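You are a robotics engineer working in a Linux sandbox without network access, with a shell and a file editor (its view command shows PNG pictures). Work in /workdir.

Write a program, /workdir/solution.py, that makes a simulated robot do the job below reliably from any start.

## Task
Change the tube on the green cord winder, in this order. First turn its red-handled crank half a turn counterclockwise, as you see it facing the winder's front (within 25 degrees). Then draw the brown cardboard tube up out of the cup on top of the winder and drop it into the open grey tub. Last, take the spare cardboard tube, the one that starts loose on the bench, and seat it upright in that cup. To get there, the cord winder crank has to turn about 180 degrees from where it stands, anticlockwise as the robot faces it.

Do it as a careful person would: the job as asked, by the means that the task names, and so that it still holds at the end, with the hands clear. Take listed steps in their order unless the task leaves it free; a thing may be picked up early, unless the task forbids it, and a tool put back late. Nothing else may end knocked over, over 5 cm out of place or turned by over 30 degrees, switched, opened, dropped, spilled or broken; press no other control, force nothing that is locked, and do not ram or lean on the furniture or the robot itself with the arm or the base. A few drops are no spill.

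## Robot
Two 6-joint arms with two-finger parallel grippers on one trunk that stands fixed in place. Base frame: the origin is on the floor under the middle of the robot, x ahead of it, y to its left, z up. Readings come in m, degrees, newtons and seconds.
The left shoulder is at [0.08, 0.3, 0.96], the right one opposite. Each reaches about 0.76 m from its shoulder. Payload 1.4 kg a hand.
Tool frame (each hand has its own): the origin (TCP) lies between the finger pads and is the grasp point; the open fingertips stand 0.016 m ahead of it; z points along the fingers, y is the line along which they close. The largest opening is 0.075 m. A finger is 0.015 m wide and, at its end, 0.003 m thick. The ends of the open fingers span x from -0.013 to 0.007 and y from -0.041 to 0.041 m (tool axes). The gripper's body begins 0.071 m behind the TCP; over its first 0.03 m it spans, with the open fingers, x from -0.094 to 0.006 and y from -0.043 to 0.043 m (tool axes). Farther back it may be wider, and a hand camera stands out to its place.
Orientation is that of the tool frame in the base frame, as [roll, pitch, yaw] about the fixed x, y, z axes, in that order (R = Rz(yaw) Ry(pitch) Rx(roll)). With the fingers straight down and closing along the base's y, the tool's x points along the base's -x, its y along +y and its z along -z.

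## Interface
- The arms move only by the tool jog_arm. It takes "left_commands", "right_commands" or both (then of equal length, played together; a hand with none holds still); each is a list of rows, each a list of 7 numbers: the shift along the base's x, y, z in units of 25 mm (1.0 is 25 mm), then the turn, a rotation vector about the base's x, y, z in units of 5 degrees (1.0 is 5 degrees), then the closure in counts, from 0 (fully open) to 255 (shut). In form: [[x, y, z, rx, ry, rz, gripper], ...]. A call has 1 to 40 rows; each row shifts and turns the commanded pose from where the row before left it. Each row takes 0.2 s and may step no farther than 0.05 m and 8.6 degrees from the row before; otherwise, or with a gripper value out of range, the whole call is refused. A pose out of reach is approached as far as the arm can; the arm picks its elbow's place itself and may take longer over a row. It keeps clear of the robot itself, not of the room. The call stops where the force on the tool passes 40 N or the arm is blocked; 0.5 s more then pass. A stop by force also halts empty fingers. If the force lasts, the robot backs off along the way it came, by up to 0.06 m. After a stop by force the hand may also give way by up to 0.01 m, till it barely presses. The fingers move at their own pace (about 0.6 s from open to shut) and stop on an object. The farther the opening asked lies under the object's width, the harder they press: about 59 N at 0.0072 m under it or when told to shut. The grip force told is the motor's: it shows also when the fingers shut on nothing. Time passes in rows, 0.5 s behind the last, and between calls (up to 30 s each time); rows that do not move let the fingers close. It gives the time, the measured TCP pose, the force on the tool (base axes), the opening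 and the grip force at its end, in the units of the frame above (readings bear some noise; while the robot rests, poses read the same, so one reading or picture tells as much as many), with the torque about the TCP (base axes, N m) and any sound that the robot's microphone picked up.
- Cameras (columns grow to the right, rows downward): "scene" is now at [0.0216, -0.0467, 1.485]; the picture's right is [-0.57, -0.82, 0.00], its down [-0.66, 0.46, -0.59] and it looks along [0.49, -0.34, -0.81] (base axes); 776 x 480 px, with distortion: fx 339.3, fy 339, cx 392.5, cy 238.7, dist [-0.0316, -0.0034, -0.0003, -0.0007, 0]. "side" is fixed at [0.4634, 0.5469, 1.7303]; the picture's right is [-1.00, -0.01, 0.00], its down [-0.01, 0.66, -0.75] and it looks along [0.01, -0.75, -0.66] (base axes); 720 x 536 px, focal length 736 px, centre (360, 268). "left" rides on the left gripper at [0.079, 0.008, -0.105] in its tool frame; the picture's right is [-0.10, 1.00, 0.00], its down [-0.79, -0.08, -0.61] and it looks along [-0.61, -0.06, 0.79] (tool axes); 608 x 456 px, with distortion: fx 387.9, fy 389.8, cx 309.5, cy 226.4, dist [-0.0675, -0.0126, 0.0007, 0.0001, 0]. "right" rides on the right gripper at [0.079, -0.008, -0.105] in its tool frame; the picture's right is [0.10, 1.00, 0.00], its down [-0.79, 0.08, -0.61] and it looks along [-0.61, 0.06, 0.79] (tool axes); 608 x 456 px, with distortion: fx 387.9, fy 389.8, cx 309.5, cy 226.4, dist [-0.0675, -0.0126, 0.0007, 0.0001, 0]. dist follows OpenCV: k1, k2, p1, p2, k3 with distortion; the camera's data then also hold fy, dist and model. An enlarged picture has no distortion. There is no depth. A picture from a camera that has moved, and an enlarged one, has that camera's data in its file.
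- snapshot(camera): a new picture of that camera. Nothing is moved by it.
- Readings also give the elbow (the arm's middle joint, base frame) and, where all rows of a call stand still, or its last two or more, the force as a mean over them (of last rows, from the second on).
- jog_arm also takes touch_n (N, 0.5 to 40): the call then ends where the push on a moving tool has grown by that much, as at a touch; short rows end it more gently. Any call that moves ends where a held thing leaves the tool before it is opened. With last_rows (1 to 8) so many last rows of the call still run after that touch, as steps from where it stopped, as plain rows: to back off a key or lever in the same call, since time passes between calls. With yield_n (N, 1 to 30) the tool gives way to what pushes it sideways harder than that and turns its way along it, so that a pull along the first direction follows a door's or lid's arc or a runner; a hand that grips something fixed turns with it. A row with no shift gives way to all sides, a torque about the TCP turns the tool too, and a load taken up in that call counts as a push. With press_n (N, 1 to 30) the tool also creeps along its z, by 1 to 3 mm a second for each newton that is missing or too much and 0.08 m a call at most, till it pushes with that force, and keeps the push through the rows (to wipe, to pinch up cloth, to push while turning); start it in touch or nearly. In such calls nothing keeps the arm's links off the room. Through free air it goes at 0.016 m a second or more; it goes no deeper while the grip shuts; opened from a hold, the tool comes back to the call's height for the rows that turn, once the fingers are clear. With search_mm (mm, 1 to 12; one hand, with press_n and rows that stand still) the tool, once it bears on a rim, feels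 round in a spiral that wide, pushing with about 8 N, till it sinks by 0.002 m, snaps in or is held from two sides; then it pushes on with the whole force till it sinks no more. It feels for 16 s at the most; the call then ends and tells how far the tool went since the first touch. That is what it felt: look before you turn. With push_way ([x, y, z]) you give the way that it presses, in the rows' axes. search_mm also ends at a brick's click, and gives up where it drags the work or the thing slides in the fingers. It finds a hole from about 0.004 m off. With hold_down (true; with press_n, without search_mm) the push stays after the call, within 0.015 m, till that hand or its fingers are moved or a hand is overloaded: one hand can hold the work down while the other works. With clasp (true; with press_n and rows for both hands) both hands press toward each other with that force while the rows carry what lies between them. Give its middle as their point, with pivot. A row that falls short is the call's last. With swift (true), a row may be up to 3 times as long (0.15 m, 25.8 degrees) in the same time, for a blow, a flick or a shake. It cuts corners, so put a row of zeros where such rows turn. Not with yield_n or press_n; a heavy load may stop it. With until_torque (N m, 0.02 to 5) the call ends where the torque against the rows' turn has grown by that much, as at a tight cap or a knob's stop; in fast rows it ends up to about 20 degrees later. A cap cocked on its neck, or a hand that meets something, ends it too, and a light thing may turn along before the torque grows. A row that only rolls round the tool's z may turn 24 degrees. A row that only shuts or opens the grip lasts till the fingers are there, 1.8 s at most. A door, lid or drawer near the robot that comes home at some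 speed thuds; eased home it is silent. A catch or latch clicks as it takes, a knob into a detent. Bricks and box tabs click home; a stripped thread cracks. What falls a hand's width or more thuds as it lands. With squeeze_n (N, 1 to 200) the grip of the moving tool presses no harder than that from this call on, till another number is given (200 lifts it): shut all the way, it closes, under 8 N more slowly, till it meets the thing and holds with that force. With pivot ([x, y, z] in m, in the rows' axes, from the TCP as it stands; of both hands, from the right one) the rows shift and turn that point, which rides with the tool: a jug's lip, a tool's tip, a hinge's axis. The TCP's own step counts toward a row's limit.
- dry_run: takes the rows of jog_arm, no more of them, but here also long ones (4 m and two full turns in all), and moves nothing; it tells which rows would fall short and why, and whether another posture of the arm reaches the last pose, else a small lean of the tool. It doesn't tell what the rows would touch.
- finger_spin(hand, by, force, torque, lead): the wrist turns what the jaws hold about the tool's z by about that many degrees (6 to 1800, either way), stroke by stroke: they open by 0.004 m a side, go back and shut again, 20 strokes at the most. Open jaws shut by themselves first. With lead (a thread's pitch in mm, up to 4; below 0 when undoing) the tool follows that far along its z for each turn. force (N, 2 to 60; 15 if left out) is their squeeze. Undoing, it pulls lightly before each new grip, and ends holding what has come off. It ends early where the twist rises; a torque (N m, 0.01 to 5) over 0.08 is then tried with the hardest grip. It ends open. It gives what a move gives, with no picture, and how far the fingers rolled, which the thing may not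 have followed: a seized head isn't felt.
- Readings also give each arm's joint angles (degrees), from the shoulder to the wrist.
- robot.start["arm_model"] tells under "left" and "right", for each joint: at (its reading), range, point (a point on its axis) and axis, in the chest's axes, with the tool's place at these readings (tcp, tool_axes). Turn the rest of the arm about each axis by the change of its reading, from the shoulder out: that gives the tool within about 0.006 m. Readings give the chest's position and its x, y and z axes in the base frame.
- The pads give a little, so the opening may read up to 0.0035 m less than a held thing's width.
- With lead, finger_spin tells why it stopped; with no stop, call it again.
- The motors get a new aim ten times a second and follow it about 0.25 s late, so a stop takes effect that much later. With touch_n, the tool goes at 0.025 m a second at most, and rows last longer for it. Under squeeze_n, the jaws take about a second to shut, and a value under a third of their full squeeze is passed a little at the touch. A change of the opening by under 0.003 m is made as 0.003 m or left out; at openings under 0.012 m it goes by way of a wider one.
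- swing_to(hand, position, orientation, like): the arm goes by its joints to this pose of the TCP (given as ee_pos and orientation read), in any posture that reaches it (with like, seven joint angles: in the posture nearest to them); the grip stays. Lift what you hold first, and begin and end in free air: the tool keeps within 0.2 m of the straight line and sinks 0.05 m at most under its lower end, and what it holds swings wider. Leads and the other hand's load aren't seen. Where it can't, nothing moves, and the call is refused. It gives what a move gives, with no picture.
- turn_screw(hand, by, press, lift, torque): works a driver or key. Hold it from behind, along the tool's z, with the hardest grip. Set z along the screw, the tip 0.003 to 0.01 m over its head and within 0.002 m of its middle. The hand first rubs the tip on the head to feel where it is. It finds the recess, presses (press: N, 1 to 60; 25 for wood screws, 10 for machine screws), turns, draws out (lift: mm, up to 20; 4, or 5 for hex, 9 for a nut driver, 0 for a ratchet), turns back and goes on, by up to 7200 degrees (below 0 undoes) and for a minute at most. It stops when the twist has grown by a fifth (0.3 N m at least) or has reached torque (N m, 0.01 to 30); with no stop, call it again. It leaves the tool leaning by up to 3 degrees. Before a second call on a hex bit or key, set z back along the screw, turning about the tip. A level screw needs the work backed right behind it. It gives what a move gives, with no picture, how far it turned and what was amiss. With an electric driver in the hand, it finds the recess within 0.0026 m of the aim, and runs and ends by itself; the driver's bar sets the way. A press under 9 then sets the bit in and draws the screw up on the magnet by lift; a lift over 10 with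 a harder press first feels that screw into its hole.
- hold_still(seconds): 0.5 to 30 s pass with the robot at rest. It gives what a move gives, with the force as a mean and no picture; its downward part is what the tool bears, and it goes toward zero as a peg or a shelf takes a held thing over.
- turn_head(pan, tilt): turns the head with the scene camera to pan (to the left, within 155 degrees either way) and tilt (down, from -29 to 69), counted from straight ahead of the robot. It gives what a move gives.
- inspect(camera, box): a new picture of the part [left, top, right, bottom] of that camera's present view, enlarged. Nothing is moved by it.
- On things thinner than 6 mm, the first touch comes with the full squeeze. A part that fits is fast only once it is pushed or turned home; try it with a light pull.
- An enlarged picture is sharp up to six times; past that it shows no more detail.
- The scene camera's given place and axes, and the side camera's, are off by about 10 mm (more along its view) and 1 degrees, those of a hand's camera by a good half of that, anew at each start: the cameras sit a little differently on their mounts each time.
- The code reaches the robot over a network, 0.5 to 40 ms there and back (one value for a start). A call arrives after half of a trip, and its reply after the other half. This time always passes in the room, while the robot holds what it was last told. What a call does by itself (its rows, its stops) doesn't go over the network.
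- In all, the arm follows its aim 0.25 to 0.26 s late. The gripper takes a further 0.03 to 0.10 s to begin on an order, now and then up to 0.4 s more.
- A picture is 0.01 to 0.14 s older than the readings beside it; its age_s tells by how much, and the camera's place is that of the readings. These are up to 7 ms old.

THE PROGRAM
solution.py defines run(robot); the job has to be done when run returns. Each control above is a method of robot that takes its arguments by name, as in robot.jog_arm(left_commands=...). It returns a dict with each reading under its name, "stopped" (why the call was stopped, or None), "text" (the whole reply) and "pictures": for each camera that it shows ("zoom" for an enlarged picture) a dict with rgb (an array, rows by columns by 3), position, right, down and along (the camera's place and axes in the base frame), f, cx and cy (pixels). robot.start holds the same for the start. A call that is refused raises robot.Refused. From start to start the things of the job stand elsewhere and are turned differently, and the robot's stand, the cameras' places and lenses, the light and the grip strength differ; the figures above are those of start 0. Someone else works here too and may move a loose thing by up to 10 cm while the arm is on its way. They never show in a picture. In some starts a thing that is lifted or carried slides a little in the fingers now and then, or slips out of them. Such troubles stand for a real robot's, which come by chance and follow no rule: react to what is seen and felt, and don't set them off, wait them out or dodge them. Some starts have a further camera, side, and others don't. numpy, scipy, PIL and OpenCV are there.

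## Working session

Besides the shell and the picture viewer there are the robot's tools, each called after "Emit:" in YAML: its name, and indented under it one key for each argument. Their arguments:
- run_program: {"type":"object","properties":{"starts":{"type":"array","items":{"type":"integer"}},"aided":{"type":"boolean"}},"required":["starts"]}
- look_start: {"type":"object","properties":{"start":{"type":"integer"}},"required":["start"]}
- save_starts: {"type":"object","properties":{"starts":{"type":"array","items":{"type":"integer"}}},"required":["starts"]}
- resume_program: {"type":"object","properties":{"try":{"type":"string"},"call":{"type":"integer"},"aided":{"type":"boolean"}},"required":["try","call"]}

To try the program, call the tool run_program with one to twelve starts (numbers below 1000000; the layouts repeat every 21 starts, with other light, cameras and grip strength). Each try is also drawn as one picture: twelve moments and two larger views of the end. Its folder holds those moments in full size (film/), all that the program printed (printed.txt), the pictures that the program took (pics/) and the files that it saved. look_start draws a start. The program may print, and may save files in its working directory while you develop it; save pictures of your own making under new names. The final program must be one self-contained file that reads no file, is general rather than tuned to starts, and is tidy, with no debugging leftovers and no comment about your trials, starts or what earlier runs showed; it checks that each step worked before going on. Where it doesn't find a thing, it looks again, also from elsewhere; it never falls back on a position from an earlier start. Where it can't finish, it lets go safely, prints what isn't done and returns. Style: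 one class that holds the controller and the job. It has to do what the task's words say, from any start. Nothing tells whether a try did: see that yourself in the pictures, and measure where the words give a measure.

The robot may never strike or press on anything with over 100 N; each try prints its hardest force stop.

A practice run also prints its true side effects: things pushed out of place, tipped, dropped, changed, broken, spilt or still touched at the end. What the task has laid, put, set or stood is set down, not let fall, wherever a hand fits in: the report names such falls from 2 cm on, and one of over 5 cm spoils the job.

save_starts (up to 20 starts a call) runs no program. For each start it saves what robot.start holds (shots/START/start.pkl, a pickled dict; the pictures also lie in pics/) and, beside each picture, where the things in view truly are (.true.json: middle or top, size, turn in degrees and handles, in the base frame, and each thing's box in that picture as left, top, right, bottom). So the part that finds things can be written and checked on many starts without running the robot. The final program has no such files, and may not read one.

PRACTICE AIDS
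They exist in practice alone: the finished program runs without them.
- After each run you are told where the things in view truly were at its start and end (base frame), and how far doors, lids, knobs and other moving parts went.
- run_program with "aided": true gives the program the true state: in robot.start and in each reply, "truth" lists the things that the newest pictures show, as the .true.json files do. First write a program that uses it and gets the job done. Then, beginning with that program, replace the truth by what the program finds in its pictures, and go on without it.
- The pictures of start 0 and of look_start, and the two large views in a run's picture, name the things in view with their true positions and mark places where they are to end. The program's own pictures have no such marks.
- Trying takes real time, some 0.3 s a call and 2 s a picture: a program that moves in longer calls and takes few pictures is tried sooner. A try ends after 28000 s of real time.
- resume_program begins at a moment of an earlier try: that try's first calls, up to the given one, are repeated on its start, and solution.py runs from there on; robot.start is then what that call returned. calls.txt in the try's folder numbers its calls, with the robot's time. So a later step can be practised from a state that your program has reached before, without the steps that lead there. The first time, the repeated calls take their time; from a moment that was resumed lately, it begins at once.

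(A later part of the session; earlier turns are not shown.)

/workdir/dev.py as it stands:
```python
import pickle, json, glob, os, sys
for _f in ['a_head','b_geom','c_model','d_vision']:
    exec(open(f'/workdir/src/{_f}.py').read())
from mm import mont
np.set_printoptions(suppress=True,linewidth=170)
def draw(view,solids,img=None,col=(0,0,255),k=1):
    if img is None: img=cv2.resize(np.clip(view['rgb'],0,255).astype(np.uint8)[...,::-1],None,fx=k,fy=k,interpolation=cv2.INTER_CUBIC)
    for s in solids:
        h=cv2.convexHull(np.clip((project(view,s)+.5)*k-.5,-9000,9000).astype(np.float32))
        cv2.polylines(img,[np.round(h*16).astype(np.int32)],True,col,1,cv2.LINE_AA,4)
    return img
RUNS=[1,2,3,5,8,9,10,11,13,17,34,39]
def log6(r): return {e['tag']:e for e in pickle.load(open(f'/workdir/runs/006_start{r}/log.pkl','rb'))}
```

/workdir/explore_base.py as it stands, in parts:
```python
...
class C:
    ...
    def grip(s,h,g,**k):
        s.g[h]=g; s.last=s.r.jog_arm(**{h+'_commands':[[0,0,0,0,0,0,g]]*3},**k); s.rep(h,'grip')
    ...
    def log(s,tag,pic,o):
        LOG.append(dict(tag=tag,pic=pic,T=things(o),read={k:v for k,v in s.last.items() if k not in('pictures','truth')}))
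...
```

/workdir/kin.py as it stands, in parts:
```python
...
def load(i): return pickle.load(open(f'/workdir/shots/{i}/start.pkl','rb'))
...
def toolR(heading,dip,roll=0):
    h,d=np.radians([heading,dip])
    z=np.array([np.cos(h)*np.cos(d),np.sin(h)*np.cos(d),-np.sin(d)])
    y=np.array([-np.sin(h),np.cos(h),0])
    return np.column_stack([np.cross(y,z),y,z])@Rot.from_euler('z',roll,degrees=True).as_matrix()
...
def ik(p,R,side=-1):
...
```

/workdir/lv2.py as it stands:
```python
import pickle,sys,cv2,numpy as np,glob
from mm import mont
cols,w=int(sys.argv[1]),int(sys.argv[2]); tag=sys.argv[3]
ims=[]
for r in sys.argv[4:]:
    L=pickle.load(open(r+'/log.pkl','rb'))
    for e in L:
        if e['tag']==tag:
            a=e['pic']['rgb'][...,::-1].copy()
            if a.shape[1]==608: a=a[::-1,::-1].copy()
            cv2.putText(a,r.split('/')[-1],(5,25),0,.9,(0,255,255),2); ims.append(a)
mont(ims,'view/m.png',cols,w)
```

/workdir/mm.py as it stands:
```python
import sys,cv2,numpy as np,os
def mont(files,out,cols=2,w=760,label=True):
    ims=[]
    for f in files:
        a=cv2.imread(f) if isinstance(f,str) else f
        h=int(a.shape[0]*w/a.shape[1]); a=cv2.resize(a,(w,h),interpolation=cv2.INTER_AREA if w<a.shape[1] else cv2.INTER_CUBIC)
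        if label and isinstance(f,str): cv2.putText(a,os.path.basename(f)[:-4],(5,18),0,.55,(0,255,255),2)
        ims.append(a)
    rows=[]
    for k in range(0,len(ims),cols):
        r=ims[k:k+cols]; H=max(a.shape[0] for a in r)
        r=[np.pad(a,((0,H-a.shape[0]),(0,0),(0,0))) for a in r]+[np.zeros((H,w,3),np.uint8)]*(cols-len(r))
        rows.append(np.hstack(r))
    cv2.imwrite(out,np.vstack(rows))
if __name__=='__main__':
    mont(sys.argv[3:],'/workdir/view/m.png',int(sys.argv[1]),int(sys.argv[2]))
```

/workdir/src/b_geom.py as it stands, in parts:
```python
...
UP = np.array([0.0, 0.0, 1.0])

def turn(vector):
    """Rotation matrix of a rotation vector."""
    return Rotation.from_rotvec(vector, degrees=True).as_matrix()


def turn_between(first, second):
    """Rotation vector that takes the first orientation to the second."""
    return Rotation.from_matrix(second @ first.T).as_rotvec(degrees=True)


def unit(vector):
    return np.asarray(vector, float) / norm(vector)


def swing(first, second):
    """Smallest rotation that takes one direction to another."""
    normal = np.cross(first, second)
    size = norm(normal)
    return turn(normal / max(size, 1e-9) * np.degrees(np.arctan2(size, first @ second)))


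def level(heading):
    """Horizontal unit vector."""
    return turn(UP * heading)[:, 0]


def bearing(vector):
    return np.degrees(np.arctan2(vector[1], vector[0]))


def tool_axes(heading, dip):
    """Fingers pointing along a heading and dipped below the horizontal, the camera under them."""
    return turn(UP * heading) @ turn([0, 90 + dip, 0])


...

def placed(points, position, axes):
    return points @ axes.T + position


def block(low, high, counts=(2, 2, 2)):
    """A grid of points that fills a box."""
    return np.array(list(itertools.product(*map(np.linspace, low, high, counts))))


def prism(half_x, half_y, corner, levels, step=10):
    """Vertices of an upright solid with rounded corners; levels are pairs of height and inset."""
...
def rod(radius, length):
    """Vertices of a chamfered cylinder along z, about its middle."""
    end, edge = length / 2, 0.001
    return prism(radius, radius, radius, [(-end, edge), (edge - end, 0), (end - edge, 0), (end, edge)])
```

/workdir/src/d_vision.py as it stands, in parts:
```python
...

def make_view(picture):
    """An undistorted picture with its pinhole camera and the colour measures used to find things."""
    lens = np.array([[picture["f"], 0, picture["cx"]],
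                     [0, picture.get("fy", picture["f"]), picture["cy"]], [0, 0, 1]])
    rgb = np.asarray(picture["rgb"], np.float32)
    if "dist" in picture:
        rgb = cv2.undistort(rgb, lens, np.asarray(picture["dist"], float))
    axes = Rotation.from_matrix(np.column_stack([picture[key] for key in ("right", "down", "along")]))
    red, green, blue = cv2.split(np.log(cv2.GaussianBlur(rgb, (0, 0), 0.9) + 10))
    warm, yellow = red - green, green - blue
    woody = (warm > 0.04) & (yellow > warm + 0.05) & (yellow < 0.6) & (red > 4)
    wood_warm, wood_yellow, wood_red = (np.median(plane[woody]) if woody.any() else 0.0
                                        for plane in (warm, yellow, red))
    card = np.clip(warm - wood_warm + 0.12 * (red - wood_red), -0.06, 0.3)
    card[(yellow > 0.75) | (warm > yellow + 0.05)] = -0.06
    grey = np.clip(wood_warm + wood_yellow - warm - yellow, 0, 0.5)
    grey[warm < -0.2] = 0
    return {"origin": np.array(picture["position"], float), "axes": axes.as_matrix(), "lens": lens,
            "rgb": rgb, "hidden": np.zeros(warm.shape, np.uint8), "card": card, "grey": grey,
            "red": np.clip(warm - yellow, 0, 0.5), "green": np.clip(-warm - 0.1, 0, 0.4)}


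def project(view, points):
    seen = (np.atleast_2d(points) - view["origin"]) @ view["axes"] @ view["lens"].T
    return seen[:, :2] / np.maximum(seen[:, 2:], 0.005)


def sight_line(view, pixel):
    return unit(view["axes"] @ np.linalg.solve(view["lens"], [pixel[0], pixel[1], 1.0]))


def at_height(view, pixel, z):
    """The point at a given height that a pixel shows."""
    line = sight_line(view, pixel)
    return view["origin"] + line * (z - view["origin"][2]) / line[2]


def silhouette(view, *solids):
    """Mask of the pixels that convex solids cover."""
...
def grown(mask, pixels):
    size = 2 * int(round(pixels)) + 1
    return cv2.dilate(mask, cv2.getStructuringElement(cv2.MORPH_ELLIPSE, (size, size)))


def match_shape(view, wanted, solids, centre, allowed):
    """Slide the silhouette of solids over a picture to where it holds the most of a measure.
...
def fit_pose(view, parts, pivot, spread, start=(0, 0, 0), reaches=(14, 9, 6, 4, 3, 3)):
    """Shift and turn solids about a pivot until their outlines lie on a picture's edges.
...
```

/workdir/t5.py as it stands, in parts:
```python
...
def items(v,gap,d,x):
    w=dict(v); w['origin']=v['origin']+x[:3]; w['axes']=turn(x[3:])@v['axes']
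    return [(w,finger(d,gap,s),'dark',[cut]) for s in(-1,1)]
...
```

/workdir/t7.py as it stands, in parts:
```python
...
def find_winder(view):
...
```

View /workdir/view/m.png

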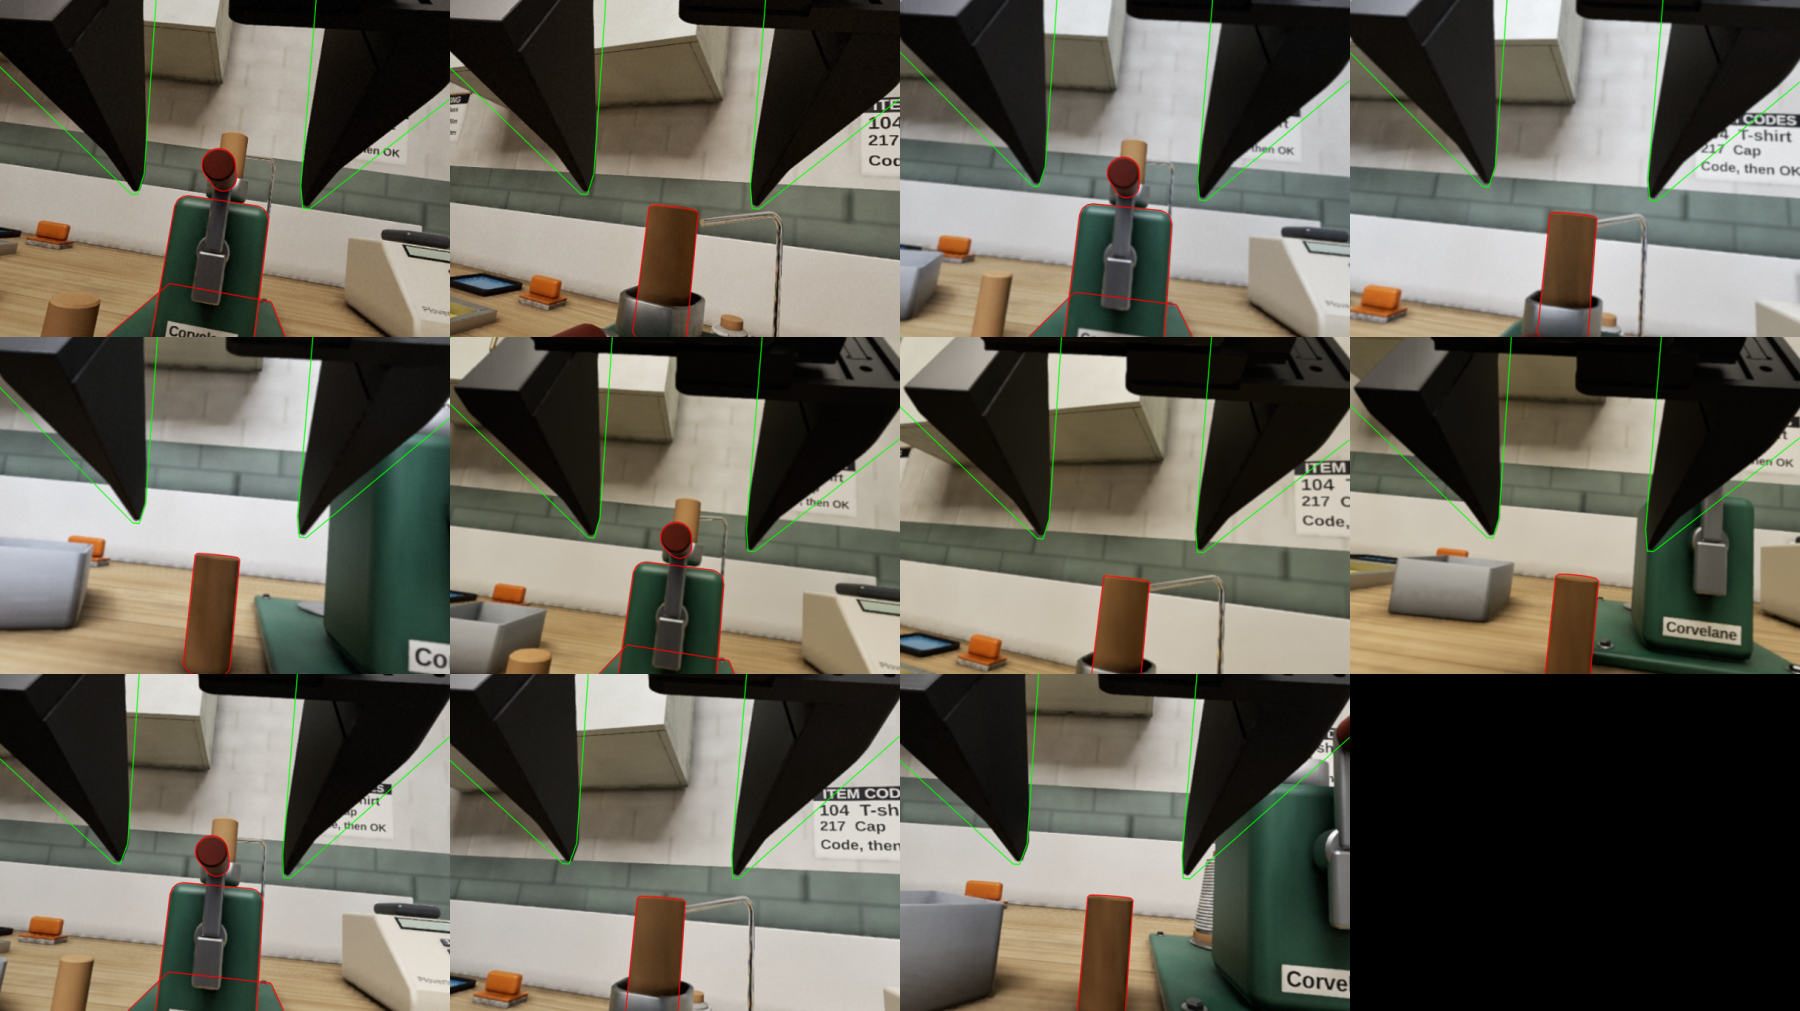

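```bash
cd /workdir; python3 lv2.py 2 500 spare_far runs/006_start9 runs/006_start17; python3 - <<'E'
from dev import *
for r in (9,17):
    L=log6(r); e=L['spare_far']; print({k:t.get('centre',t.get('top')) for k,t in L['survey']['T'].items()}); print(e['read']['right_ee_pos'],e['read']['right_orientation'],e['read']['stopped'],e['read']['right_contact_force']); print({k:t.get('centre',t.get('top')) for k,t in L['survey_zoom3']['T'].items()})
E
```

```text
{'cord winder crank': [0.561, -0.2, 0.997], 'tube0': [0.64, -0.2, 1.051], 'tag tub': [0.747, 0.086, 0.89], 'tube1': [0.707, -0.051, 0.895], 'cord winder cup seat': [0.64, -0.2, 1.015], 'cord winder cup': [0.64, -0.2, 1.021]}
[0.6226, -0.0635, 1.1091] [178.9, 61.2, 180.0] None [-6.0, -4.4, -3.4]
{'cord winder crank': [0.561, -0.2, 0.997], 'tube0': [0.64, -0.2, 1.051], 'tag tub': [0.747, 0.086, 0.89], 'tube1': [0.707, -0.051, 0.895], 'cord winder cup seat': [0.64, -0.2, 1.015], 'cord winder cup': [0.64, -0.2, 1.021], 'cone of draw cord': [0.79, -0.178, 0.933]}
{'cord winder crank': [0.561, -0.2, 0.997], 'tube0': [0.637, -0.202, 1.051], 'tag tub': [0.594, 0.143, 0.89], 'tube1': [0.721, -0.081, 0.895], 'cord winder cup seat': [0.64, -0.2, 1.015], 'cord winder cup': [0.64, -0.2, 1.021]}
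[0.6402, -0.0888, 1.0984] [-179.6, 60.3, -178.9] None [5.3, 0.7, 1.4]
{'cord winder crank': [0.561, -0.2, 0.997], 'tube0': [0.637, -0.202, 1.051], 'tag tub': [0.594, 0.143, 0.89], 'tube1': [0.721, -0.081, 0.895], 'cord winder cup seat': [0.64, -0.2, 1.015], 'cord winder cup': [0.64, -0.2, 1.021], 'cone of draw cord': [0.79, -0.172, 0.933]}
```

View /workdir/view/m.png

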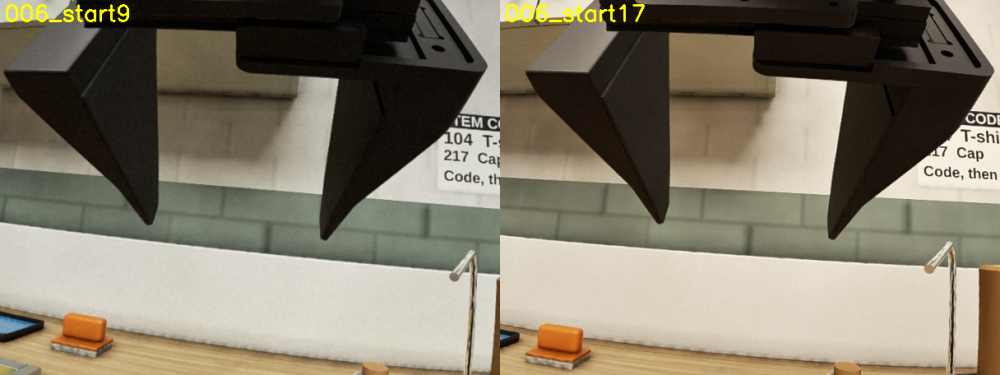

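```bash
cd /workdir; python3 - <<'E'
from dev import *
import kin
for r in (9,17):
    L=log6(r); e=L['spare_far']; print([l for l in e['read']['text'].split('\n') if not l.startswith(('left','chest','head'))])
for p in ([.637,-.051,1.1],[.651,-.081,1.1],[.637,-.051,.955],[.6226,-.0635,1.1091]): print(kin.ik(np.array(p),kin.toolR(0,30)))
E
tail -5 runs/006_start9/calls.txt | cut -c1-400; cat runs/006_start9/printed.txt | head
```

```text
['time: 17.9', 'right_ee_pos: [0.6226, -0.0635, 1.1091]', 'right_orientation: [178.9, 61.2, 180.0]', 'right_contact_force: [-6.0, -4.4, -3.4]', 'right_torque: [-0.02, -0.07, 0.09]', 'right_finger_gap: 0.075', 'right_grasp_force: 0.0', 'right_joint angles: [28.1, 48.8, 0.0, 23.3, 49.5, 113.3, 14.2]', 'right_elbow: [0.2531, -0.1971, 1.134]', 'right hand out of reach, approached as far as the arm can: row 16 (row 16: the arm is stretched; short by 0.017 m and 1.0 degrees)', "right joints allow a turn about the tool's z of: [100.0, 0.0]"]
['time: 17.9', 'right_ee_pos: [0.6402, -0.0888, 1.0984]', 'right_orientation: [-179.6, 60.3, -178.9]', 'right_contact_force: [5.3, 0.7, 1.4]', 'right_torque: [-0.04, 0.13, 0.08]', 'right_finger_gap: 0.0749', 'right_grasp_force: 0.2', 'right_joint angles: [24.6, 51.9, 0.0, 19.5, 50.6, 110.6, 12.2]', 'right_elbow: [0.267, -0.2048, 1.1232]', 'right hand out of reach, approached as far as the arm can: row 16 (row 16: the arm is stretched; short by 0.012 m and 1.0 degrees)', "right joints allow a turn about the tool's z of: [100.0, 0.0]"]
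(np.float64(0.5310378244531044), array([ 28.6908664 ,  55.34866162,   0.        ,  68.00253206, -24.56747931]))
(np.float64(0.5291509501906384), array([ 25.0312057 ,  55.3281619 ,   0.        ,  67.17702191, -21.49534159]))
(np.float64(0.46418114536649197), array([ 28.6908664 ,  44.89826396,  51.94656145,  26.50636826, -24.56747931]))
(np.float64(0.5210706482633991), array([ 28.22656715,  53.36738003,   0.        ,  69.86834286, -24.17938465]))
12 14.1 s jog_arm
13 14.2 s snapshot
14 17.9 s jog_arm
15 17.9 s snapshot
16 18.0 s inspect
```

```bash
cd /workdir; cat > t9.py <<'E'
from dev import *
from scipy.optimize import least_squares
D=[]
for f in glob.glob('runs/00[456]*/log.pkl'):
    for e in pickle.load(open(f,'rb')):
        for h,s in(('right',-1),('left',1)):
            r=e['read']; D.append(tuple([s]+list(r[h+'_ee_pos'])+list(r[h+'_orientation'])+list(r[h+'_joint angles'])))
D=np.array(sorted(set(D))); print(len(D))
def f(x,show=False):
    a,b,c,L1,L2,L3,e0,sh,k=x; out=[]
    for d in D:
        R=Rotation.from_euler('xyz',d[4:7],degrees=True).as_matrix(); W=d[1:4]+R@[a,0,b]; v=W-[c,.3*d[0],.96]
        er=unit(v*[1,1,0]); n=np.cross(UP,er); z=R[:,2]; link=unit(z-n*(z@n)); side=np.cross(n,link)
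        w=v-sh*er-L3*link-k*side
        e=np.radians(d[10]-e0); Dm=np.sqrt(L1**2+L2**2+2*L1*L2*np.cos(e))
        yaw=np.degrees(np.arcsin(z@n)); roll=np.degrees(np.arctan2(-R[:,1]@side,R[:,0]@side))
        out.append([(norm(w)-Dm)*1e3,(bearing(v)-d[7])*5,90-yaw-d[12],roll-d[13],roll+d[13],norm(w),d[10]])
    out=np.array(out)
    return out if show else out[:,:2].ravel()
x0=np.array([-.044,-.1663,.06,.264,.2523,.074,13.7,.02,0]); o=f(x0,1); print(o.mean(0).round(2),o.std(0).round(2)); print(o[np.argsort(-o[:,5])[:12]].round(3))
sg=np.array([.01,.01,.01,.01,.01,.01,3,.01,.01]); r=least_squares(lambda x:np.r_[f(x),(x-x0)/sg],x0); print(r.x.round(4)); o=f(r.x,1); print(o.mean(0).round(2),o.std(0).round(2)); print(o[np.argsort(-o[:,5])[:6]].round(3))
m=pickle.load(open('shots/0/start.pkl','rb'))['arm_model']['right']; print({k:np.round(v,3).tolist() for k,v in m.items()})
E
python3 t9.py
```

```text
156
[  0.17 134.63  21.23  15.27   1.33   0.32 115.75] [  0.18 188.22  33.25  20.35  28.29   0.07  22.52]
[[ 0.008 -0.261  0.016  0.02   0.22   0.516 16.8  ]
 [ 0.01   0.271  0.102  0.02  24.42   0.516 19.5  ]
 [ 0.115 -0.312 -0.041  0.069 28.469  0.515 23.3  ]
 [ 0.049 -0.007 -0.058 -0.024  0.576  0.479 57.8  ]
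 [ 0.094  0.047  0.06  -0.005  0.395  0.46  67.9  ]
 [-0.015  0.189 -0.018  0.014  0.414  0.458 68.6  ]
 [ 0.039 -0.179 -0.032 -0.017 -0.017  0.438 77.7  ]
 [ 0.39  -0.005  0.076 -0.007  0.193  0.435 79.2  ]
 [ 0.004  0.194 -0.042  0.023 -0.177  0.435 79.1  ]
 [ 0.248 -0.193 -0.071 -0.05   0.35   0.433 79.9  ]
 [ 0.154  0.109 -0.052 -0.061  0.739  0.432 80.3  ]
 [ 0.332 -0.101 -0.073  0.041  0.441  0.43  81.   ]]
[-0.7021  0.1804 -0.8074  0.2288  0.5311  0.4139 21.1788  0.8397 -0.4197]
[ -0.    63.21   9.56   7.61  -6.33   0.55 115.75] [ 17.96 136.56  23.83  14.61  25.16   0.07  22.52]
[[  -4.79   -44.886   -7.775   -4.344   -4.144    0.755   16.8  ]
 [ -10.951  -90.904  -15.582   -9.557   14.843    0.749   19.5  ]
 [ -19.534 -104.995  -18.179  -10.772   17.628    0.74    23.3  ]
 [ -10.323  -40.752   -7.539   -3.264   -2.664    0.717   57.8  ]
 [  17.081  -10.221   -1.874   -0.968   -1.168    0.698   79.1  ]
 [  16.143  -12.471   -2.129   -1.171   -0.971    0.697   79.2  ]]Traceback (most recent call last):
  File "/workdir/t9.py", line 22, in <module>
    m=pickle.load(open('shots/0/start.pkl','rb'))['arm_model']['right']; print({k:np.round(v,3).tolist() for k,v in m.items()})
                                                                                  ~~~~~~~~^^^^^
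    return _wrapfunc(a, 'round', decimals=decimals, out=out)
    return _wrapit(obj, method, *args, **kwds)
    result = getattr(arr, method)(*args, **kwds)
numpy._core._exceptions._UFuncOutputCastingError: Cannot cast ufunc 'multiply' output from dtype('float64') to dtype('bool') with casting rule 'same_kind'
```

```bash
cd /workdir; cat > t10.py <<'E'
from dev import *
REG=pickle.load(open('reg.pkl','rb'))
for r in RUNS:
    w=make_view(log6(r)['survey_zoom']['pic']); w['origin'],w['axes']=REG[r]
    grid=block([-.06,-.2,0],[-.26,.3,0],(101,40,1))
    light=cv2.remap(w['rgb'].mean(2),project(w,grid).astype(np.float32).reshape(101,40,2),None,cv2.INTER_LINEAR)
    prof=np.log(np.median(light,axis=1)+5); drop=prof[:-4]-prof[4:]
    k=np.argmax(drop>0.13); k+=np.argmax(drop[k:k+5])
    print(r,round(-.06-.002*(k+2),3),(drop[::2][:30]*100).round().astype(int))
E
python3 t10.py
```

```text
1 -0.086 [  4  -2  -6  -1   2  10   2 -12 -10   0   4   3   3   0   4   4  -4  -4 -12  25  34   3   2   0  60  57  -4  -8  -8  -6]
2 -0.086 [  2   0  -1  -2  -2   9   1 -14 -12   1   8   6   1  -3   4   4  -3  -3 -16  27  40   0   4  -1  -2 126 105 -15  -6 -15]
3 -0.086 [  0  -3  -2   2  -1   9   3 -13 -10   0   3   3   4   0   4   4  -3  -2 -14  26  41   3   0  -2  32  72  41  -3  -1   0]
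5 -0.144 [ -1  -6  -5   1   0   8   2 -11  -8   0   4   3   2   1   5   3  -4  -3 -11  25  34   3   0   4  63  53  -5  -7  -6  -3]
8 -0.086 [  3  -3  -4   0  -1  10   1 -15 -10   2   5   4   1  -3   4   4  -3  -3 -14  28  39   3  -1  -3  95  79 -12  -1  -6  -4]
9 -0.086 [  2  -2  -4   1   1   9   3 -13 -11   0   4   4   2   0   2   3  -1  -3 -14  28  40   2  -2  -1  79  77   4   2  -6  -7]
10 -0.086 [  3  -5  -5  -1  -2   9   2 -15 -12   1   6   5   1  -3   2   4  -2  -2 -17  31  45   1   0  -2  94  76 -13  -3  -7  -2]
11 -0.086 [  4  -1   0   0  -2  10   2 -15 -12   2   6   3   3   0   5   3  -6  -4 -18  26  45   5   0   0  66  64  -2 -13  -4   2]
13 -0.086 [  1  -1   0   0  -1   7   1 -12  -9   1   5   4   1  -3   2   2  -2  -2 -12  26  35   2  -1  -2  81  75  -4  -3  -1  -6]
17 -0.086 [  1  -4  -3   1   0   9   2 -13 -10   1   5   3   2   0   3   2  -3  -3 -13  25  35   1  -1   0  90  73 -14  -6  -3   2]
34 -0.086 [  1  -1  -1  -1  -2   7   2 -11 -10   1   5   4   1  -3   2   3  -2  -1 -13  26  35   0   2  -2  19  87  61  -8  -6  -4]
39 -0.086 [ -2  -8  -4   0   0  10   0 -14 -10   3   6   1   3   2   4   3  -4  -5 -14  26  37   3  -1  -1  66  62   0  -6  -8   1]
```

```bash
cd /workdir
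cat > src/c_model.py <<'E'

# ------------------------------------------------------------------------------------ the workplace
# The map's origin is on the bench under the winder's cup; its x runs from the winder's front to its
# back.  A pose is a position and a rotation matrix; a tube is its centre and its axis.

TUBE_RADIUS, TUBE_LENGTH = 0.0149, 0.07
TUBE = rod(TUBE_RADIUS, TUBE_LENGTH)
TUB_HALF, TUB_HEIGHT = np.array([0.07, 0.055]), 0.06
TUB = prism(*TUB_HALF, 0.008, [(0, 0), (TUB_HEIGHT, 0)], 30)

SEAT, RIM = 0.156, 0.176
SEATED = (UP * (SEAT + TUBE_LENGTH / 2), UP)
HUB, CRANK_RADIUS = np.array([-0.098, 0, 0.105]), 0.062
PLATE = prism(0.135, 0.09, 0.003, [(0, 0.001), (0.002, 0), (0.01, 0), (0.012, 0.002)], 30) + [0.076, 0, 0]
BODY = prism(0.05, 0.045, 0.012, [(0.02, 0), (0.138, 0), (0.144, 0.0016), (0.1484, 0.006), (0.15, 0.011)])
CUP = prism(0.0235, 0.0235, 0.018, [(0.15, 0), (RIM + 0.002, 0)], 30)
CUP_FRONT = CUP[CUP[:, 0] < 0.003]
CONE = block([0.07, -0.08, 0.012], [0.2, 0.08, 0.135])
GUIDE = [block([0.14, -0.07, 0], [0.16, -0.05, 0.24]), block([0.062, -0.07, 0.205], [0.16, 0.01, 0.24])]
HANDLE = rod(0.011, 0.06)[:, ::-1] + [0, 0, CRANK_RADIUS]
CRANK_ARM = block([0.028, -0.013, -0.047], [0.04, 0.013, CRANK_RADIUS + 0.012])


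def tube_solid(tube):
    return placed(TUBE, tube[0], swing(UP, tube[1]))


def foot_of(tube):
    return tube[0] - tube[1] * TUBE_LENGTH / 2


def stands(tube):
    return abs(tube[1][2]) > 0.9


def within_tub(tub, points, margin=0.0):
    """Whether points lie over the tub's floor."""
    return bool(np.all(np.abs(((points - tub[0]) @ tub[1])[..., :2]) < TUB_HALF - margin))


def crank_axes(angle):
    """The crank's orientation, at an angle counterclockwise from straight up as seen from the front."""
    return turn([-angle, 0, 0])


def winder_parts(crank):
    """The winder's handle, plate and body, as parts to fit."""
    handle, arm = (placed(solid, HUB, crank_axes(crank)) for solid in (HANDLE, CRANK_ARM))
    return [(handle, "red", []), (PLATE, "green", [BODY, CUP, CONE, handle, arm]),
            (BODY, "green", [PLATE, CUP, handle, arm])]


def tube_part(tube):
    """A tube as a part to fit."""
    in_cup = norm(tube[0] - SEATED[0]) < 0.06
    return tube_solid(tube), "card", [CUP_FRONT] if in_cup else []


def box_round(solid, position=(0, 0, 0), axes=np.eye(3)):
    """An obstacle: the centre, axes, half sizes and rounding of the box round a placed solid."""
    low, high = solid.min(axis=0), solid.max(axis=0)
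    return position + axes @ (low + high) / 2, axes, (high - low) / 2, 0.0


def tube_box(tube):
    return tube[0], swing(UP, tube[1]), UP * (TUBE_LENGTH / 2 - 0.007), TUBE_RADIUS


def tub_boxes(tub):
    """The four walls of the tub."""
    outer = np.r_[TUB_HALF, TUB_HEIGHT]
    walls = [block(inner, outer) for inner in ([outer[0] - 0.003, -outer[1], 0], [-outer[0], outer[1] - 0.003, 0])]
    return [box_round(wall * [sign, sign, 1], *tub) for wall in walls for sign in (1, -1)]


def distance_to(boxes, points):
    """Least distance from points to obstacles; below zero where they are inside."""
    centres, axes, halves, rounding = map(np.array, zip(*boxes))
    beyond = np.abs((points - centres[:, None]) @ axes) - halves[:, None]
    outside = norm(np.maximum(beyond, 0), axis=2) + np.minimum(beyond.max(axis=2), 0)
    return np.min(outside - rounding[:, None])


# ---------------------------------------------------------------------------------------- the robot

SIDES = {"left": 1, "right": -1}
WIDE, AJAR, NARROW = 0.075, 0.056, 0.046
UPPER_ARM, FOREARM, WRIST_LINK, LONGEST_SPAN = 0.264, 0.2523, 0.074, 0.508
PALM = block([-0.094, -0.046, -0.095], [0.006, 0.046, -0.071], (6, 6, 2))
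MOTOR = prism(0.03, 0.03, 0.03, [(-0.11, 0), (-0.15, 0)], 45) + [-0.044, 0, 0]
CAMERA = placed(block([-0.013, -0.021, -0.013], [0.013, 0.021, 0.013], (3, 4, 3)),
                [0.088, 0, -0.119], turn([0, -37.6, 0]))
CAMERA_STALK = block([0, -0.01, -0.13], [0.075, 0.01, -0.114], (6, 2, 2))


def fingers(gap):
    """The two fingers, as points of the tool frame."""
    slices = []
    for back in np.linspace(-0.016, 0.068, 9):
        top = np.interp(back, [-0.016, 0.03, 0.05, 0.058], [-0.005, -0.044, -0.075, -0.097])
        thickness = np.interp(back, [-0.016, 0.06], [0.003, 0.03])
        slices.append(block([top, gap / 2, -back], [0.007, gap / 2 + thickness, -back], (3, 2, 1)))
    return [np.vstack(slices) * [1, side, 1] for side in (-1, 1)]


def hand_solids(gap):
    return [*fingers(gap), PALM, MOTOR, CAMERA, CAMERA_STALK]


def arm_joints(hand, position, axes):
    """The wrist's two joints and the elbow for a tool pose of the base frame; None if out of reach."""
    base = np.array([0.06, 0.3 * SIDES[hand], 0.96])
    wrist = position + axes @ [-0.044, 0, -0.1663]
    outward = unit((wrist - base) * [1, 1, 0])
    across = np.cross(UP, outward)
    link = unit(axes[:, 2] - across * (axes[:, 2] @ across))
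    shoulder, knuckle = base + 0.02 * outward, wrist - WRIST_LINK * link
    span = norm(knuckle - shoulder)
    if not 0.1 < span < LONGEST_SPAN:
        return None
    rise = np.degrees(np.arccos((span ** 2 + UPPER_ARM ** 2 - FOREARM ** 2) / (2 * span * UPPER_ARM)))
    elbow = shoulder + UPPER_ARM * turn(-rise * across) @ unit(knuckle - shoulder)
    pitch = np.degrees(np.arctan2(np.cross(knuckle - elbow, link) @ across, (knuckle - elbow) @ link))
    roll = np.degrees(np.arccos(np.clip(axes[:, 0] @ np.cross(across, link), -1, 1)))
    if not -70 < pitch < 98 or roll > 112 or abs(axes[:, 2] @ across) > 0.98:
        return None
    return np.array([wrist, knuckle, elbow])


def arm_solids(joints):
    """The wrist and the forearm, as points."""
    bulk = np.vstack([np.eye(3), -np.eye(3)]) * 0.045
    return [np.vstack([bulk + point for point in np.linspace(first, second, 4)])
            for first, second in zip(joints, joints[1:])]

E
python3 - <<'E'
s=open('/workdir/src/d_vision.py').read()
s=s.replace('vision\n\ndef make_view','vision\n\nOUTLINE_POINTS = 150\n\n\ndef make_view')
s=s.rstrip('\n')+'''


def corrected(pose, pivot, shift, spin):
    """Where an observer truly is, given how far the things that it saw had to be moved to fit."""
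    back = turn(spin).T
    return pivot + back @ (pose[0] - pivot - shift), back @ pose[1]


def guess_winder(view):
    """The winder's pose, roughly, from its green patch in a wide picture; None if there is none."""
    wanted, anywhere = np.clip(view["green"] / 0.25, 0, 1), np.ones_like(view["hidden"])
    middle = np.array([0.04, 0, 0.06])

    def match(line, distance, heading):
        centre, axes = view["origin"] + distance * line, turn(UP * heading)
        solids = [placed(solid - middle, centre, axes) for solid in (PLATE, BODY)]
        score, pixel = match_shape(view, wanted, solids, centre, anywhere)
        line = sight_line(view, pixel)
        return score, line, (view["origin"] + distance * line - axes @ middle, axes)

    line = match(view["axes"][:, 2], 0.85, 0)[1]
    score, _, pose = max((match(line, distance, heading) for distance in np.geomspace(0.6, 1.2, 13)
                          for heading in (-24, 0, 24)), key=first_of)
    return pose if score > 0.3 else None


def find_crank(view):
    """The crank's angle; None if its handle doesn't show."""
    angle = max(range(0, 360, 8), key=lambda a: np.sum(view["red"] * silhouette(view, winder_parts(a)[0][0])))
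    _, spin, quality = fit_pose(view, winder_parts(angle)[:1], HUB, [0, 0, 0, 10, 0, 0], reaches=(8, 5, 3, 3))
    return angle - spin[0] if quality > 0.4 else None


def find_bench_front(view):
    """The map's x at which the bench top drops into the shade of its front face."""
    grid = block([-0.06, -0.2, 0], [-0.3, 0.3, 0], (121, 40, 1))
    pixels = project(view, grid).astype(np.float32).reshape(121, 40, 2)
    light = np.log(np.median(cv2.remap(view["rgb"].mean(axis=2), pixels, None, cv2.INTER_LINEAR), axis=1) + 5)
    return grid[40 * (np.argmax(light[:-4] - light[4:] > 0.24) + 2), 0]


def find_on_bench(view, colour, wanted, shapes, region):
    """Search a region for the best of some solids, each resting on the bench at its own origin.

    Gives the solid's index, its position and its further turn; None if none of them fits.
    """
    def match(shape, position):
        centre = shape.mean(axis=0)
        score, pixel = match_shape(view, wanted, [shape + position], centre + position,
                                   silhouette(view, region + centre))
        return score, at_height(view, pixel, centre[2] + position[2]) - centre

    seed = max((match(shape, region.mean(axis=0)) for shape in shapes[::3]), key=first_of)[1]
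    score, position, index = max(((*match(shape, seed), index) for index, shape in enumerate(shapes)), key=first_of)
    if score < 0.45:
        return None
    shift, spin, quality = fit_pose(view, [(shapes[index] + position, colour, [])], position,
                                    [0.015, 0.015, 0, 0, 0, 15], reaches=(8, 5, 3, 3))
    return (index, position + shift, turn(spin)) if quality > 0.45 else None


def find_tub(view, region):
    """The tub's pose; None if it doesn't show."""
    turns = [turn(UP * heading) for heading in range(0, 180, 20)]
    found = find_on_bench(view, "grey", np.clip((view["grey"] - 0.12) / 0.15, 0, 1),
                          [placed(TUB, 0, axes) for axes in turns], region)
    return found and (found[1], found[2] @ turns[found[0]])


def find_loose_tubes(view, region):
    """Up to two tubes that stand or lie in a region of the bench."""
    ways = [(UP * TUBE_LENGTH / 2, UP)] + [(UP * TUBE_RADIUS, level(heading)) for heading in range(0, 180, 20)]
    wanted, tubes = np.clip((view["card"] - 0.03) / 0.06, 0, 1), []
    while len(tubes) < 2:
        found = find_on_bench(view, "card", wanted, [tube_solid(way) for way in ways], region)
        if found is None:
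            break
        index, position, axes = found
        tube = position + ways[index][0], axes @ ways[index][1]
        wanted *= 1 - grown(silhouette(view, tube_solid(tube)), 4)
        if np.all(tube[0][:2] > PLATE.min(axis=0)[:2]) and np.all(tube[0][:2] < PLATE.max(axis=0)[:2]):
            tube = at_height(view, project(view, tube[0])[0], tube[0][2] + PLATE[:, 2].max()), tube[1]
        tubes.append(tube)
    return tubes


def find_tube_in_cup(view):
    """The tube that is in or on the cup; None if it is empty."""
    centre = SEATED[0]
    wanted = np.clip((view["card"] - 0.03) / 0.06, 0, 1)
    upper_part = rod(TUBE_RADIUS, 0.05) + centre + UP * 0.01
    score, pixel = match_shape(view, wanted, [upper_part], centre, silhouette(view, block(centre - 0.02, centre + 0.02)))
    if score < 0.4:
        return None
    shift, spin, quality = fit_pose(view, [tube_part(SEATED)], centre, [0.003, 0.003, 0.001, 2, 2, 0],
                                    at_height(view, pixel, centre[2]) - centre, (8, 5, 3, 3))
    return (centre + shift, turn(spin) @ UP) if quality > 0.4 else None


def find_fingertip(light, pixel):
    """The end of the dark finger that points up to near a pixel."""
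    left, top = np.round(pixel).astype(int) - 60
    window = light[top:top + 140, left:left + 120]
    darkest, usual = np.percentile(window, [3, 60])
    dark = cv2.morphologyEx(np.uint8(window < darkest + 0.4 * (usual - darkest)), cv2.MORPH_OPEN, np.ones((3, 3)))
    _, labels = cv2.connectedComponents(dark)
    rows, columns = np.nonzero(labels == 1 + np.argmax(np.bincount(labels.ravel(), minlength=2)[1:]))
    if not len(rows):
        return pixel
    return np.array([left + columns[rows < rows.min() + 3].mean(), top + rows.min() - 0.5])

'''
open('/workdir/src/d_vision.py','w').write(s)
s=open('/workdir/src/b_geom.py').read()
s=s.replace('''def turn(vector):''','''def first_of(items):
    return items[0]


def turn(vector):''').replace('''def placed(''','''def shifted(pose, shift):
    return pose[0] + shift, pose[1]


def forward(axes):
    """The horizontal way that a tool faces, whatever its dip."""
    return unit(np.cross(axes[:, 1], UP))


def placed(''')
open('/workdir/src/b_geom.py','w').write(s)
E
cat > src/e_job.py <<'E'

# ------------------------------------------------------------------------------------------ the job

TUBE_SQUEEZE, HANDLE_SQUEEZE = 12, 25
GRIP_HEIGHT = 0.05
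LIFT = 0.045
TIGHT, ROOMY = 0.007, 0.025
HEADINGS = (0, -15, 15, -30, 30, -45, 45)
ATTEMPTS = 8


class TubeChange:
    """Controls the arms and the cameras, and does the job with them.

    One hand works at a time while the other is parked.  A mishap is raised as a RuntimeError; the
    step is then taken up again from a fresh look at the bench.
    """

    def __init__(self, robot):
        self.robot = robot
        self.reading = robot.start
        self.hand = self.near_hand = "right"
        self.command = {hand: self.read_pose(hand) for hand in SIDES}
        self.opening = dict.fromkeys(SIDES, WIDE)
        self.way_out = []

        # How the map lies in the arms' readings and in the head camera's; where the hand cameras sit.
        self.origin, self.facing = np.zeros(3), np.eye(3)
        self.twist = dict.fromkeys(SIDES, np.eye(3))
        self.at_cup = None
        self.head = np.zeros(3), np.eye(3)
        self.wide_view = None
        self.mount = {}

        # What is known of the workplace.
        self.bench_front = self.bench_view = None
        self.crank = self.crank_goal = None
        self.tub = None
        self.tubes = {"old": SEATED, "spare": None}
        self.unseen = set()
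        self.held_name = self.held = None

    # ------------------------------------------------------------------------------------- the steps

    def run(self):
        steps = [("finding the winder", self.map_workplace), ("turning the crank", self.turn_crank),
                 ("dropping the old tube into the tub", self.discard_old_tube),
                 ("seating the spare tube", self.seat_spare_tube)]
        self.stow_arms()
        for index, (name, step) in enumerate(steps):
            if not self.persist(step):
                self.let_go()
                print("Not done:", "; ".join(name for name, _ in steps[index:]))
                return
            print("Done:", name)

    def persist(self, step):
        """Repeat a step until it sees that its work is done."""
        for _ in range(ATTEMPTS):
            try:
                self.back_out()
                if step():
                    return True
            except (RuntimeError, self.robot.Refused) as mishap:
                print("Looking again:", mishap)
        return False

    def let_go(self):
        """Put down what is held and take the hand away."""
        for action in (self.back_out, self.set_down, self.back_out, self.park):
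            try:
                action()
            except (RuntimeError, self.robot.Refused) as mishap:
                print("While letting go:", mishap)

    def map_workplace(self):
        """Find the winder with the head camera, then tie the nearer arm to it with its hand camera."""
        if self.bench_view is None:
            self.find_winder()
        self.survey()
        self.crank_goal = self.crank + 180
        self.use(self.near_hand)
        position = HUB + crank_axes(self.crank) @ UP * CRANK_RADIUS - [0.11, 0, 0]
        self.travel((np.maximum(position, [-1, -1, 0.14]), tool_axes(0, 25)))
        self.align(winder_parts(self.crank), 0.05, "the crank")
        return True

    def turn_crank(self):
        def clear_of_crank(spare):
            return all(self.plan_stroke(*stroke, spare) for stroke in strokes)

        self.survey()
        rest = self.crank_goal - self.crank
        if abs(rest) < 8 and self.held is None:
            return True
        angles = np.linspace(self.crank, self.crank_goal, int(abs(rest) // 105) + 2)
        strokes = list(zip(angles, angles[1:]))
        if self.held is None and clear_of_crank(self.tubes["spare"]):
            self.stroke(self.plan_stroke(*strokes[0], self.tubes["spare"]))
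        else:
            self.pick("spare")
            self.set_down(clear_of_crank)
        return False

    def discard_old_tube(self):
        self.survey()
        if self.held is None and self.tubes["old"][0][2] < SEAT and within_tub(self.tub, self.tubes["old"][0]):
            del self.tubes["old"]
            return True
        self.pick("old", self.plan_drop)
        if not self.drop_into_tub():
            other = next(hand for hand in SIDES if hand != self.hand)
            self.set_down(lambda tube: self.plan_grasp(tube, hand=other))
        return False

    def seat_spare_tube(self):
        def seatable(held):
            return self.hand == self.near_hand and self.plan_put(held, UP * SEAT)

        self.survey()
        spare = self.tubes["spare"]
        if self.held is None and "spare" not in self.unseen and norm(spare[0] - SEATED[0]) < 0.008:
            return True
        self.pick("spare", seatable)
        if seatable(self.held):
            self.seat()
        else:
            self.set_down(lambda tube: self.plan_grasp(tube, seatable, self.near_hand))
        return False

    # ----------------------------------------------------------------------------------- handiwork

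    def stroke(self, poses):
        """Take the handle and carry it along an arc; the hand turns with it, as it doesn't spin."""
        stand_off = shifted(poses[0], [-0.065, 0, 0])
        self.opening[self.hand] = AJAR
        self.travel(stand_off)
        self.align(winder_parts(self.crank), 0.02, "the crank")
        self.way_out = [stand_off]
        self.follow(poses[:1], 0.012)
        self.creep(poses[0][0], 0.002)
        try:
            self.grip(HANDLE_SQUEEZE, 0.022, "the handle")
            self.follow(poses[1:])
            for _ in range(3):
                lag = swing(self.pose()[0][[0, 1, 2]] * [0, 1, 1] - HUB * [0, 1, 1], (poses[-1][0] - HUB) * [0, 1, 1])
                if norm(turn_between(np.eye(3), lag)) < 3:
                    break
                position, axes = self.to_map(self.command[self.hand])
                self.follow([(HUB + lag @ (position - HUB), lag @ axes)])
        finally:
            self.way_out = [shifted(self.pose(), [-0.065, 0, 0])]
        self.ease()
        self.back_out()

    def pick(self, name, usable=None):
        """Take a tube and lift it, if possible with a hand and a grasp that suit its further use."""
        if self.held is not None:
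            return
        if name in self.unseen:
            raise RuntimeError(f"the {name} tube is not to be seen")
        tube = self.tubes[name]
        in_cup = tube[0][2] > SEAT
        hands = [self.near_hand] + [hand for hand in SIDES if hand != self.near_hand and not in_cup]
        plans = ((hand, self.plan_grasp(tube, test, hand)) for test in (usable, None) for hand in hands)
        hand, plan = next((choice for choice in plans if choice[1]), (None, None))
        if plan is None:
            raise RuntimeError(f"no hand can get at the {name} tube")
        stand_off, grasp, opening = plan
        self.use(hand)
        self.opening[hand] = opening
        self.travel(stand_off)
        self.align([tube_part(tube)], 0.02, f"the {name} tube")
        self.way_out = [stand_off]
        self.follow([grasp], 0.012)
        self.align([tube_part(tube)], 0.012, f"the {name} tube")
        self.creep(grasp[0])
        self.grip(TUBE_SQUEEZE, 2 * TUBE_RADIUS, f"the {name} tube")
        if in_cup:
            self.at_cup = self.origin, self.twist[hand]
        self.held_name, self.held = name, tube_in_tool(tube, self.pose())
        self.way_out = [shifted(grasp, UP * LIFT)]
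        self.creep(grasp[0] + UP * LIFT, 0.004, 0.012)
        self.way_out = []
        self.check_held()

    def drop_into_tub(self):
        """Lower the held tube into the tub and let it go; False if this hand doesn't get there."""
        for _ in range(4):
            plan = self.plan_drop(self.held)
            if not plan:
                return False
            above, inside = plan
            self.travel(above)
            slide = self.check_held()
            view = self.head_view(self.tub[0] + UP * 0.04, 0.2)
            tub = find_tub(view, block(self.tub[0] - [0.13, 0.13, 0], self.tub[0] + [0.13, 0.13, 0]))
            if tub is None:
                raise RuntimeError("the tub is no longer where it was")
            moved, self.tub = norm(tub[0] - self.tub[0]), tub
            if moved < 0.008 and slide < 0.005:
                self.sight_held(view)
                self.creep(above[0], 0.004)
                self.way_out = [above]
                self.follow([inside], 0.015)
                self.release(NARROW)
                self.back_out()
                return True
        raise RuntimeError("the tub or the tube keeps shifting")

    def seat(self):
        """Centre the held tube over the cup by both cameras, lower it in and let go once it is home."""
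        if self.at_cup:
            self.origin, self.twist[self.hand] = self.at_cup
        for _ in range(3):
            pose = self.plan_put(self.held, UP * SEAT)
            if not pose:
                raise RuntimeError("the tube has tilted in the fingers")
            self.travel(shifted(pose, UP * LIFT))
            if self.check_held() < 0.004:
                break
        self.way_out = [shifted(pose, UP * LIFT)]
        for height in (RIM + 0.012, RIM + 0.007, RIM + 0.007, RIM + 0.007):
            self.bring_foot(UP * height)
            self.check_held()
            self.sight_held(self.head_view(UP * RIM, 0.07))
            if height < RIM + 0.01 and norm(foot_of(self.held_tube())[:2]) < 0.0015:
                break
        self.bring_foot(UP * (SEAT + 0.001))
        self.check_held()
        foot = foot_of(self.held_tube())
        if foot[2] > SEAT + 0.008 or norm(foot[:2]) > 0.008:
            raise RuntimeError("the tube did not go into the cup")
        self.release(AJAR)
        self.way_out = [drawn_back(pose)]
        self.back_out()

    def set_down(self, suits=None):
        """Stand or lay the held tube on the nearest bare spot of the bench that suits."""
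        if self.held is None:
            return
        plan = self.plan_spot(suits) or self.plan_spot(None)
        if not plan:
            raise RuntimeError("there is no room to put the tube down")
        pose, spot, standing = plan
        self.travel(shifted(pose, UP * LIFT))
        self.check_held()
        pose = self.plan_put(self.held, spot, standing) or pose
        self.way_out = [shifted(pose, UP * LIFT)]
        self.follow([shifted(pose, UP * 0.012)], 0.015)
        self.creep(pose[0] - UP * 0.002, 0.003)
        self.release(AJAR)
        self.way_out = [drawn_back(pose)]
        self.back_out()

    def bring_foot(self, goal):
        self.creep(self.pose()[0] + goal - foot_of(self.held_tube()), 0.0012)

    # ------------------------------------------------------------------------------------- planning

    def obstacles(self, but=None, crank=True):
        """Boxes round all that is on the bench, but for one tube and the one that is held."""
        boxes = [box_round(solid) for solid in (block([self.bench_front, -2, -1], [2, 2, 0]),
                                                PLATE, BODY, CUP, CONE, *GUIDE)]
        if crank:
            boxes += [box_round(solid, HUB, crank_axes(self.crank)) for solid in (HANDLE, CRANK_ARM)]
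        boxes += [tube_box(tube) for name, tube in self.tubes.items()
                  if tube not in (None,) and name not in (but, self.held_name) and name not in self.unseen]
        return boxes + tub_boxes(self.tub)
E
echo
```

```text
(no output)
```

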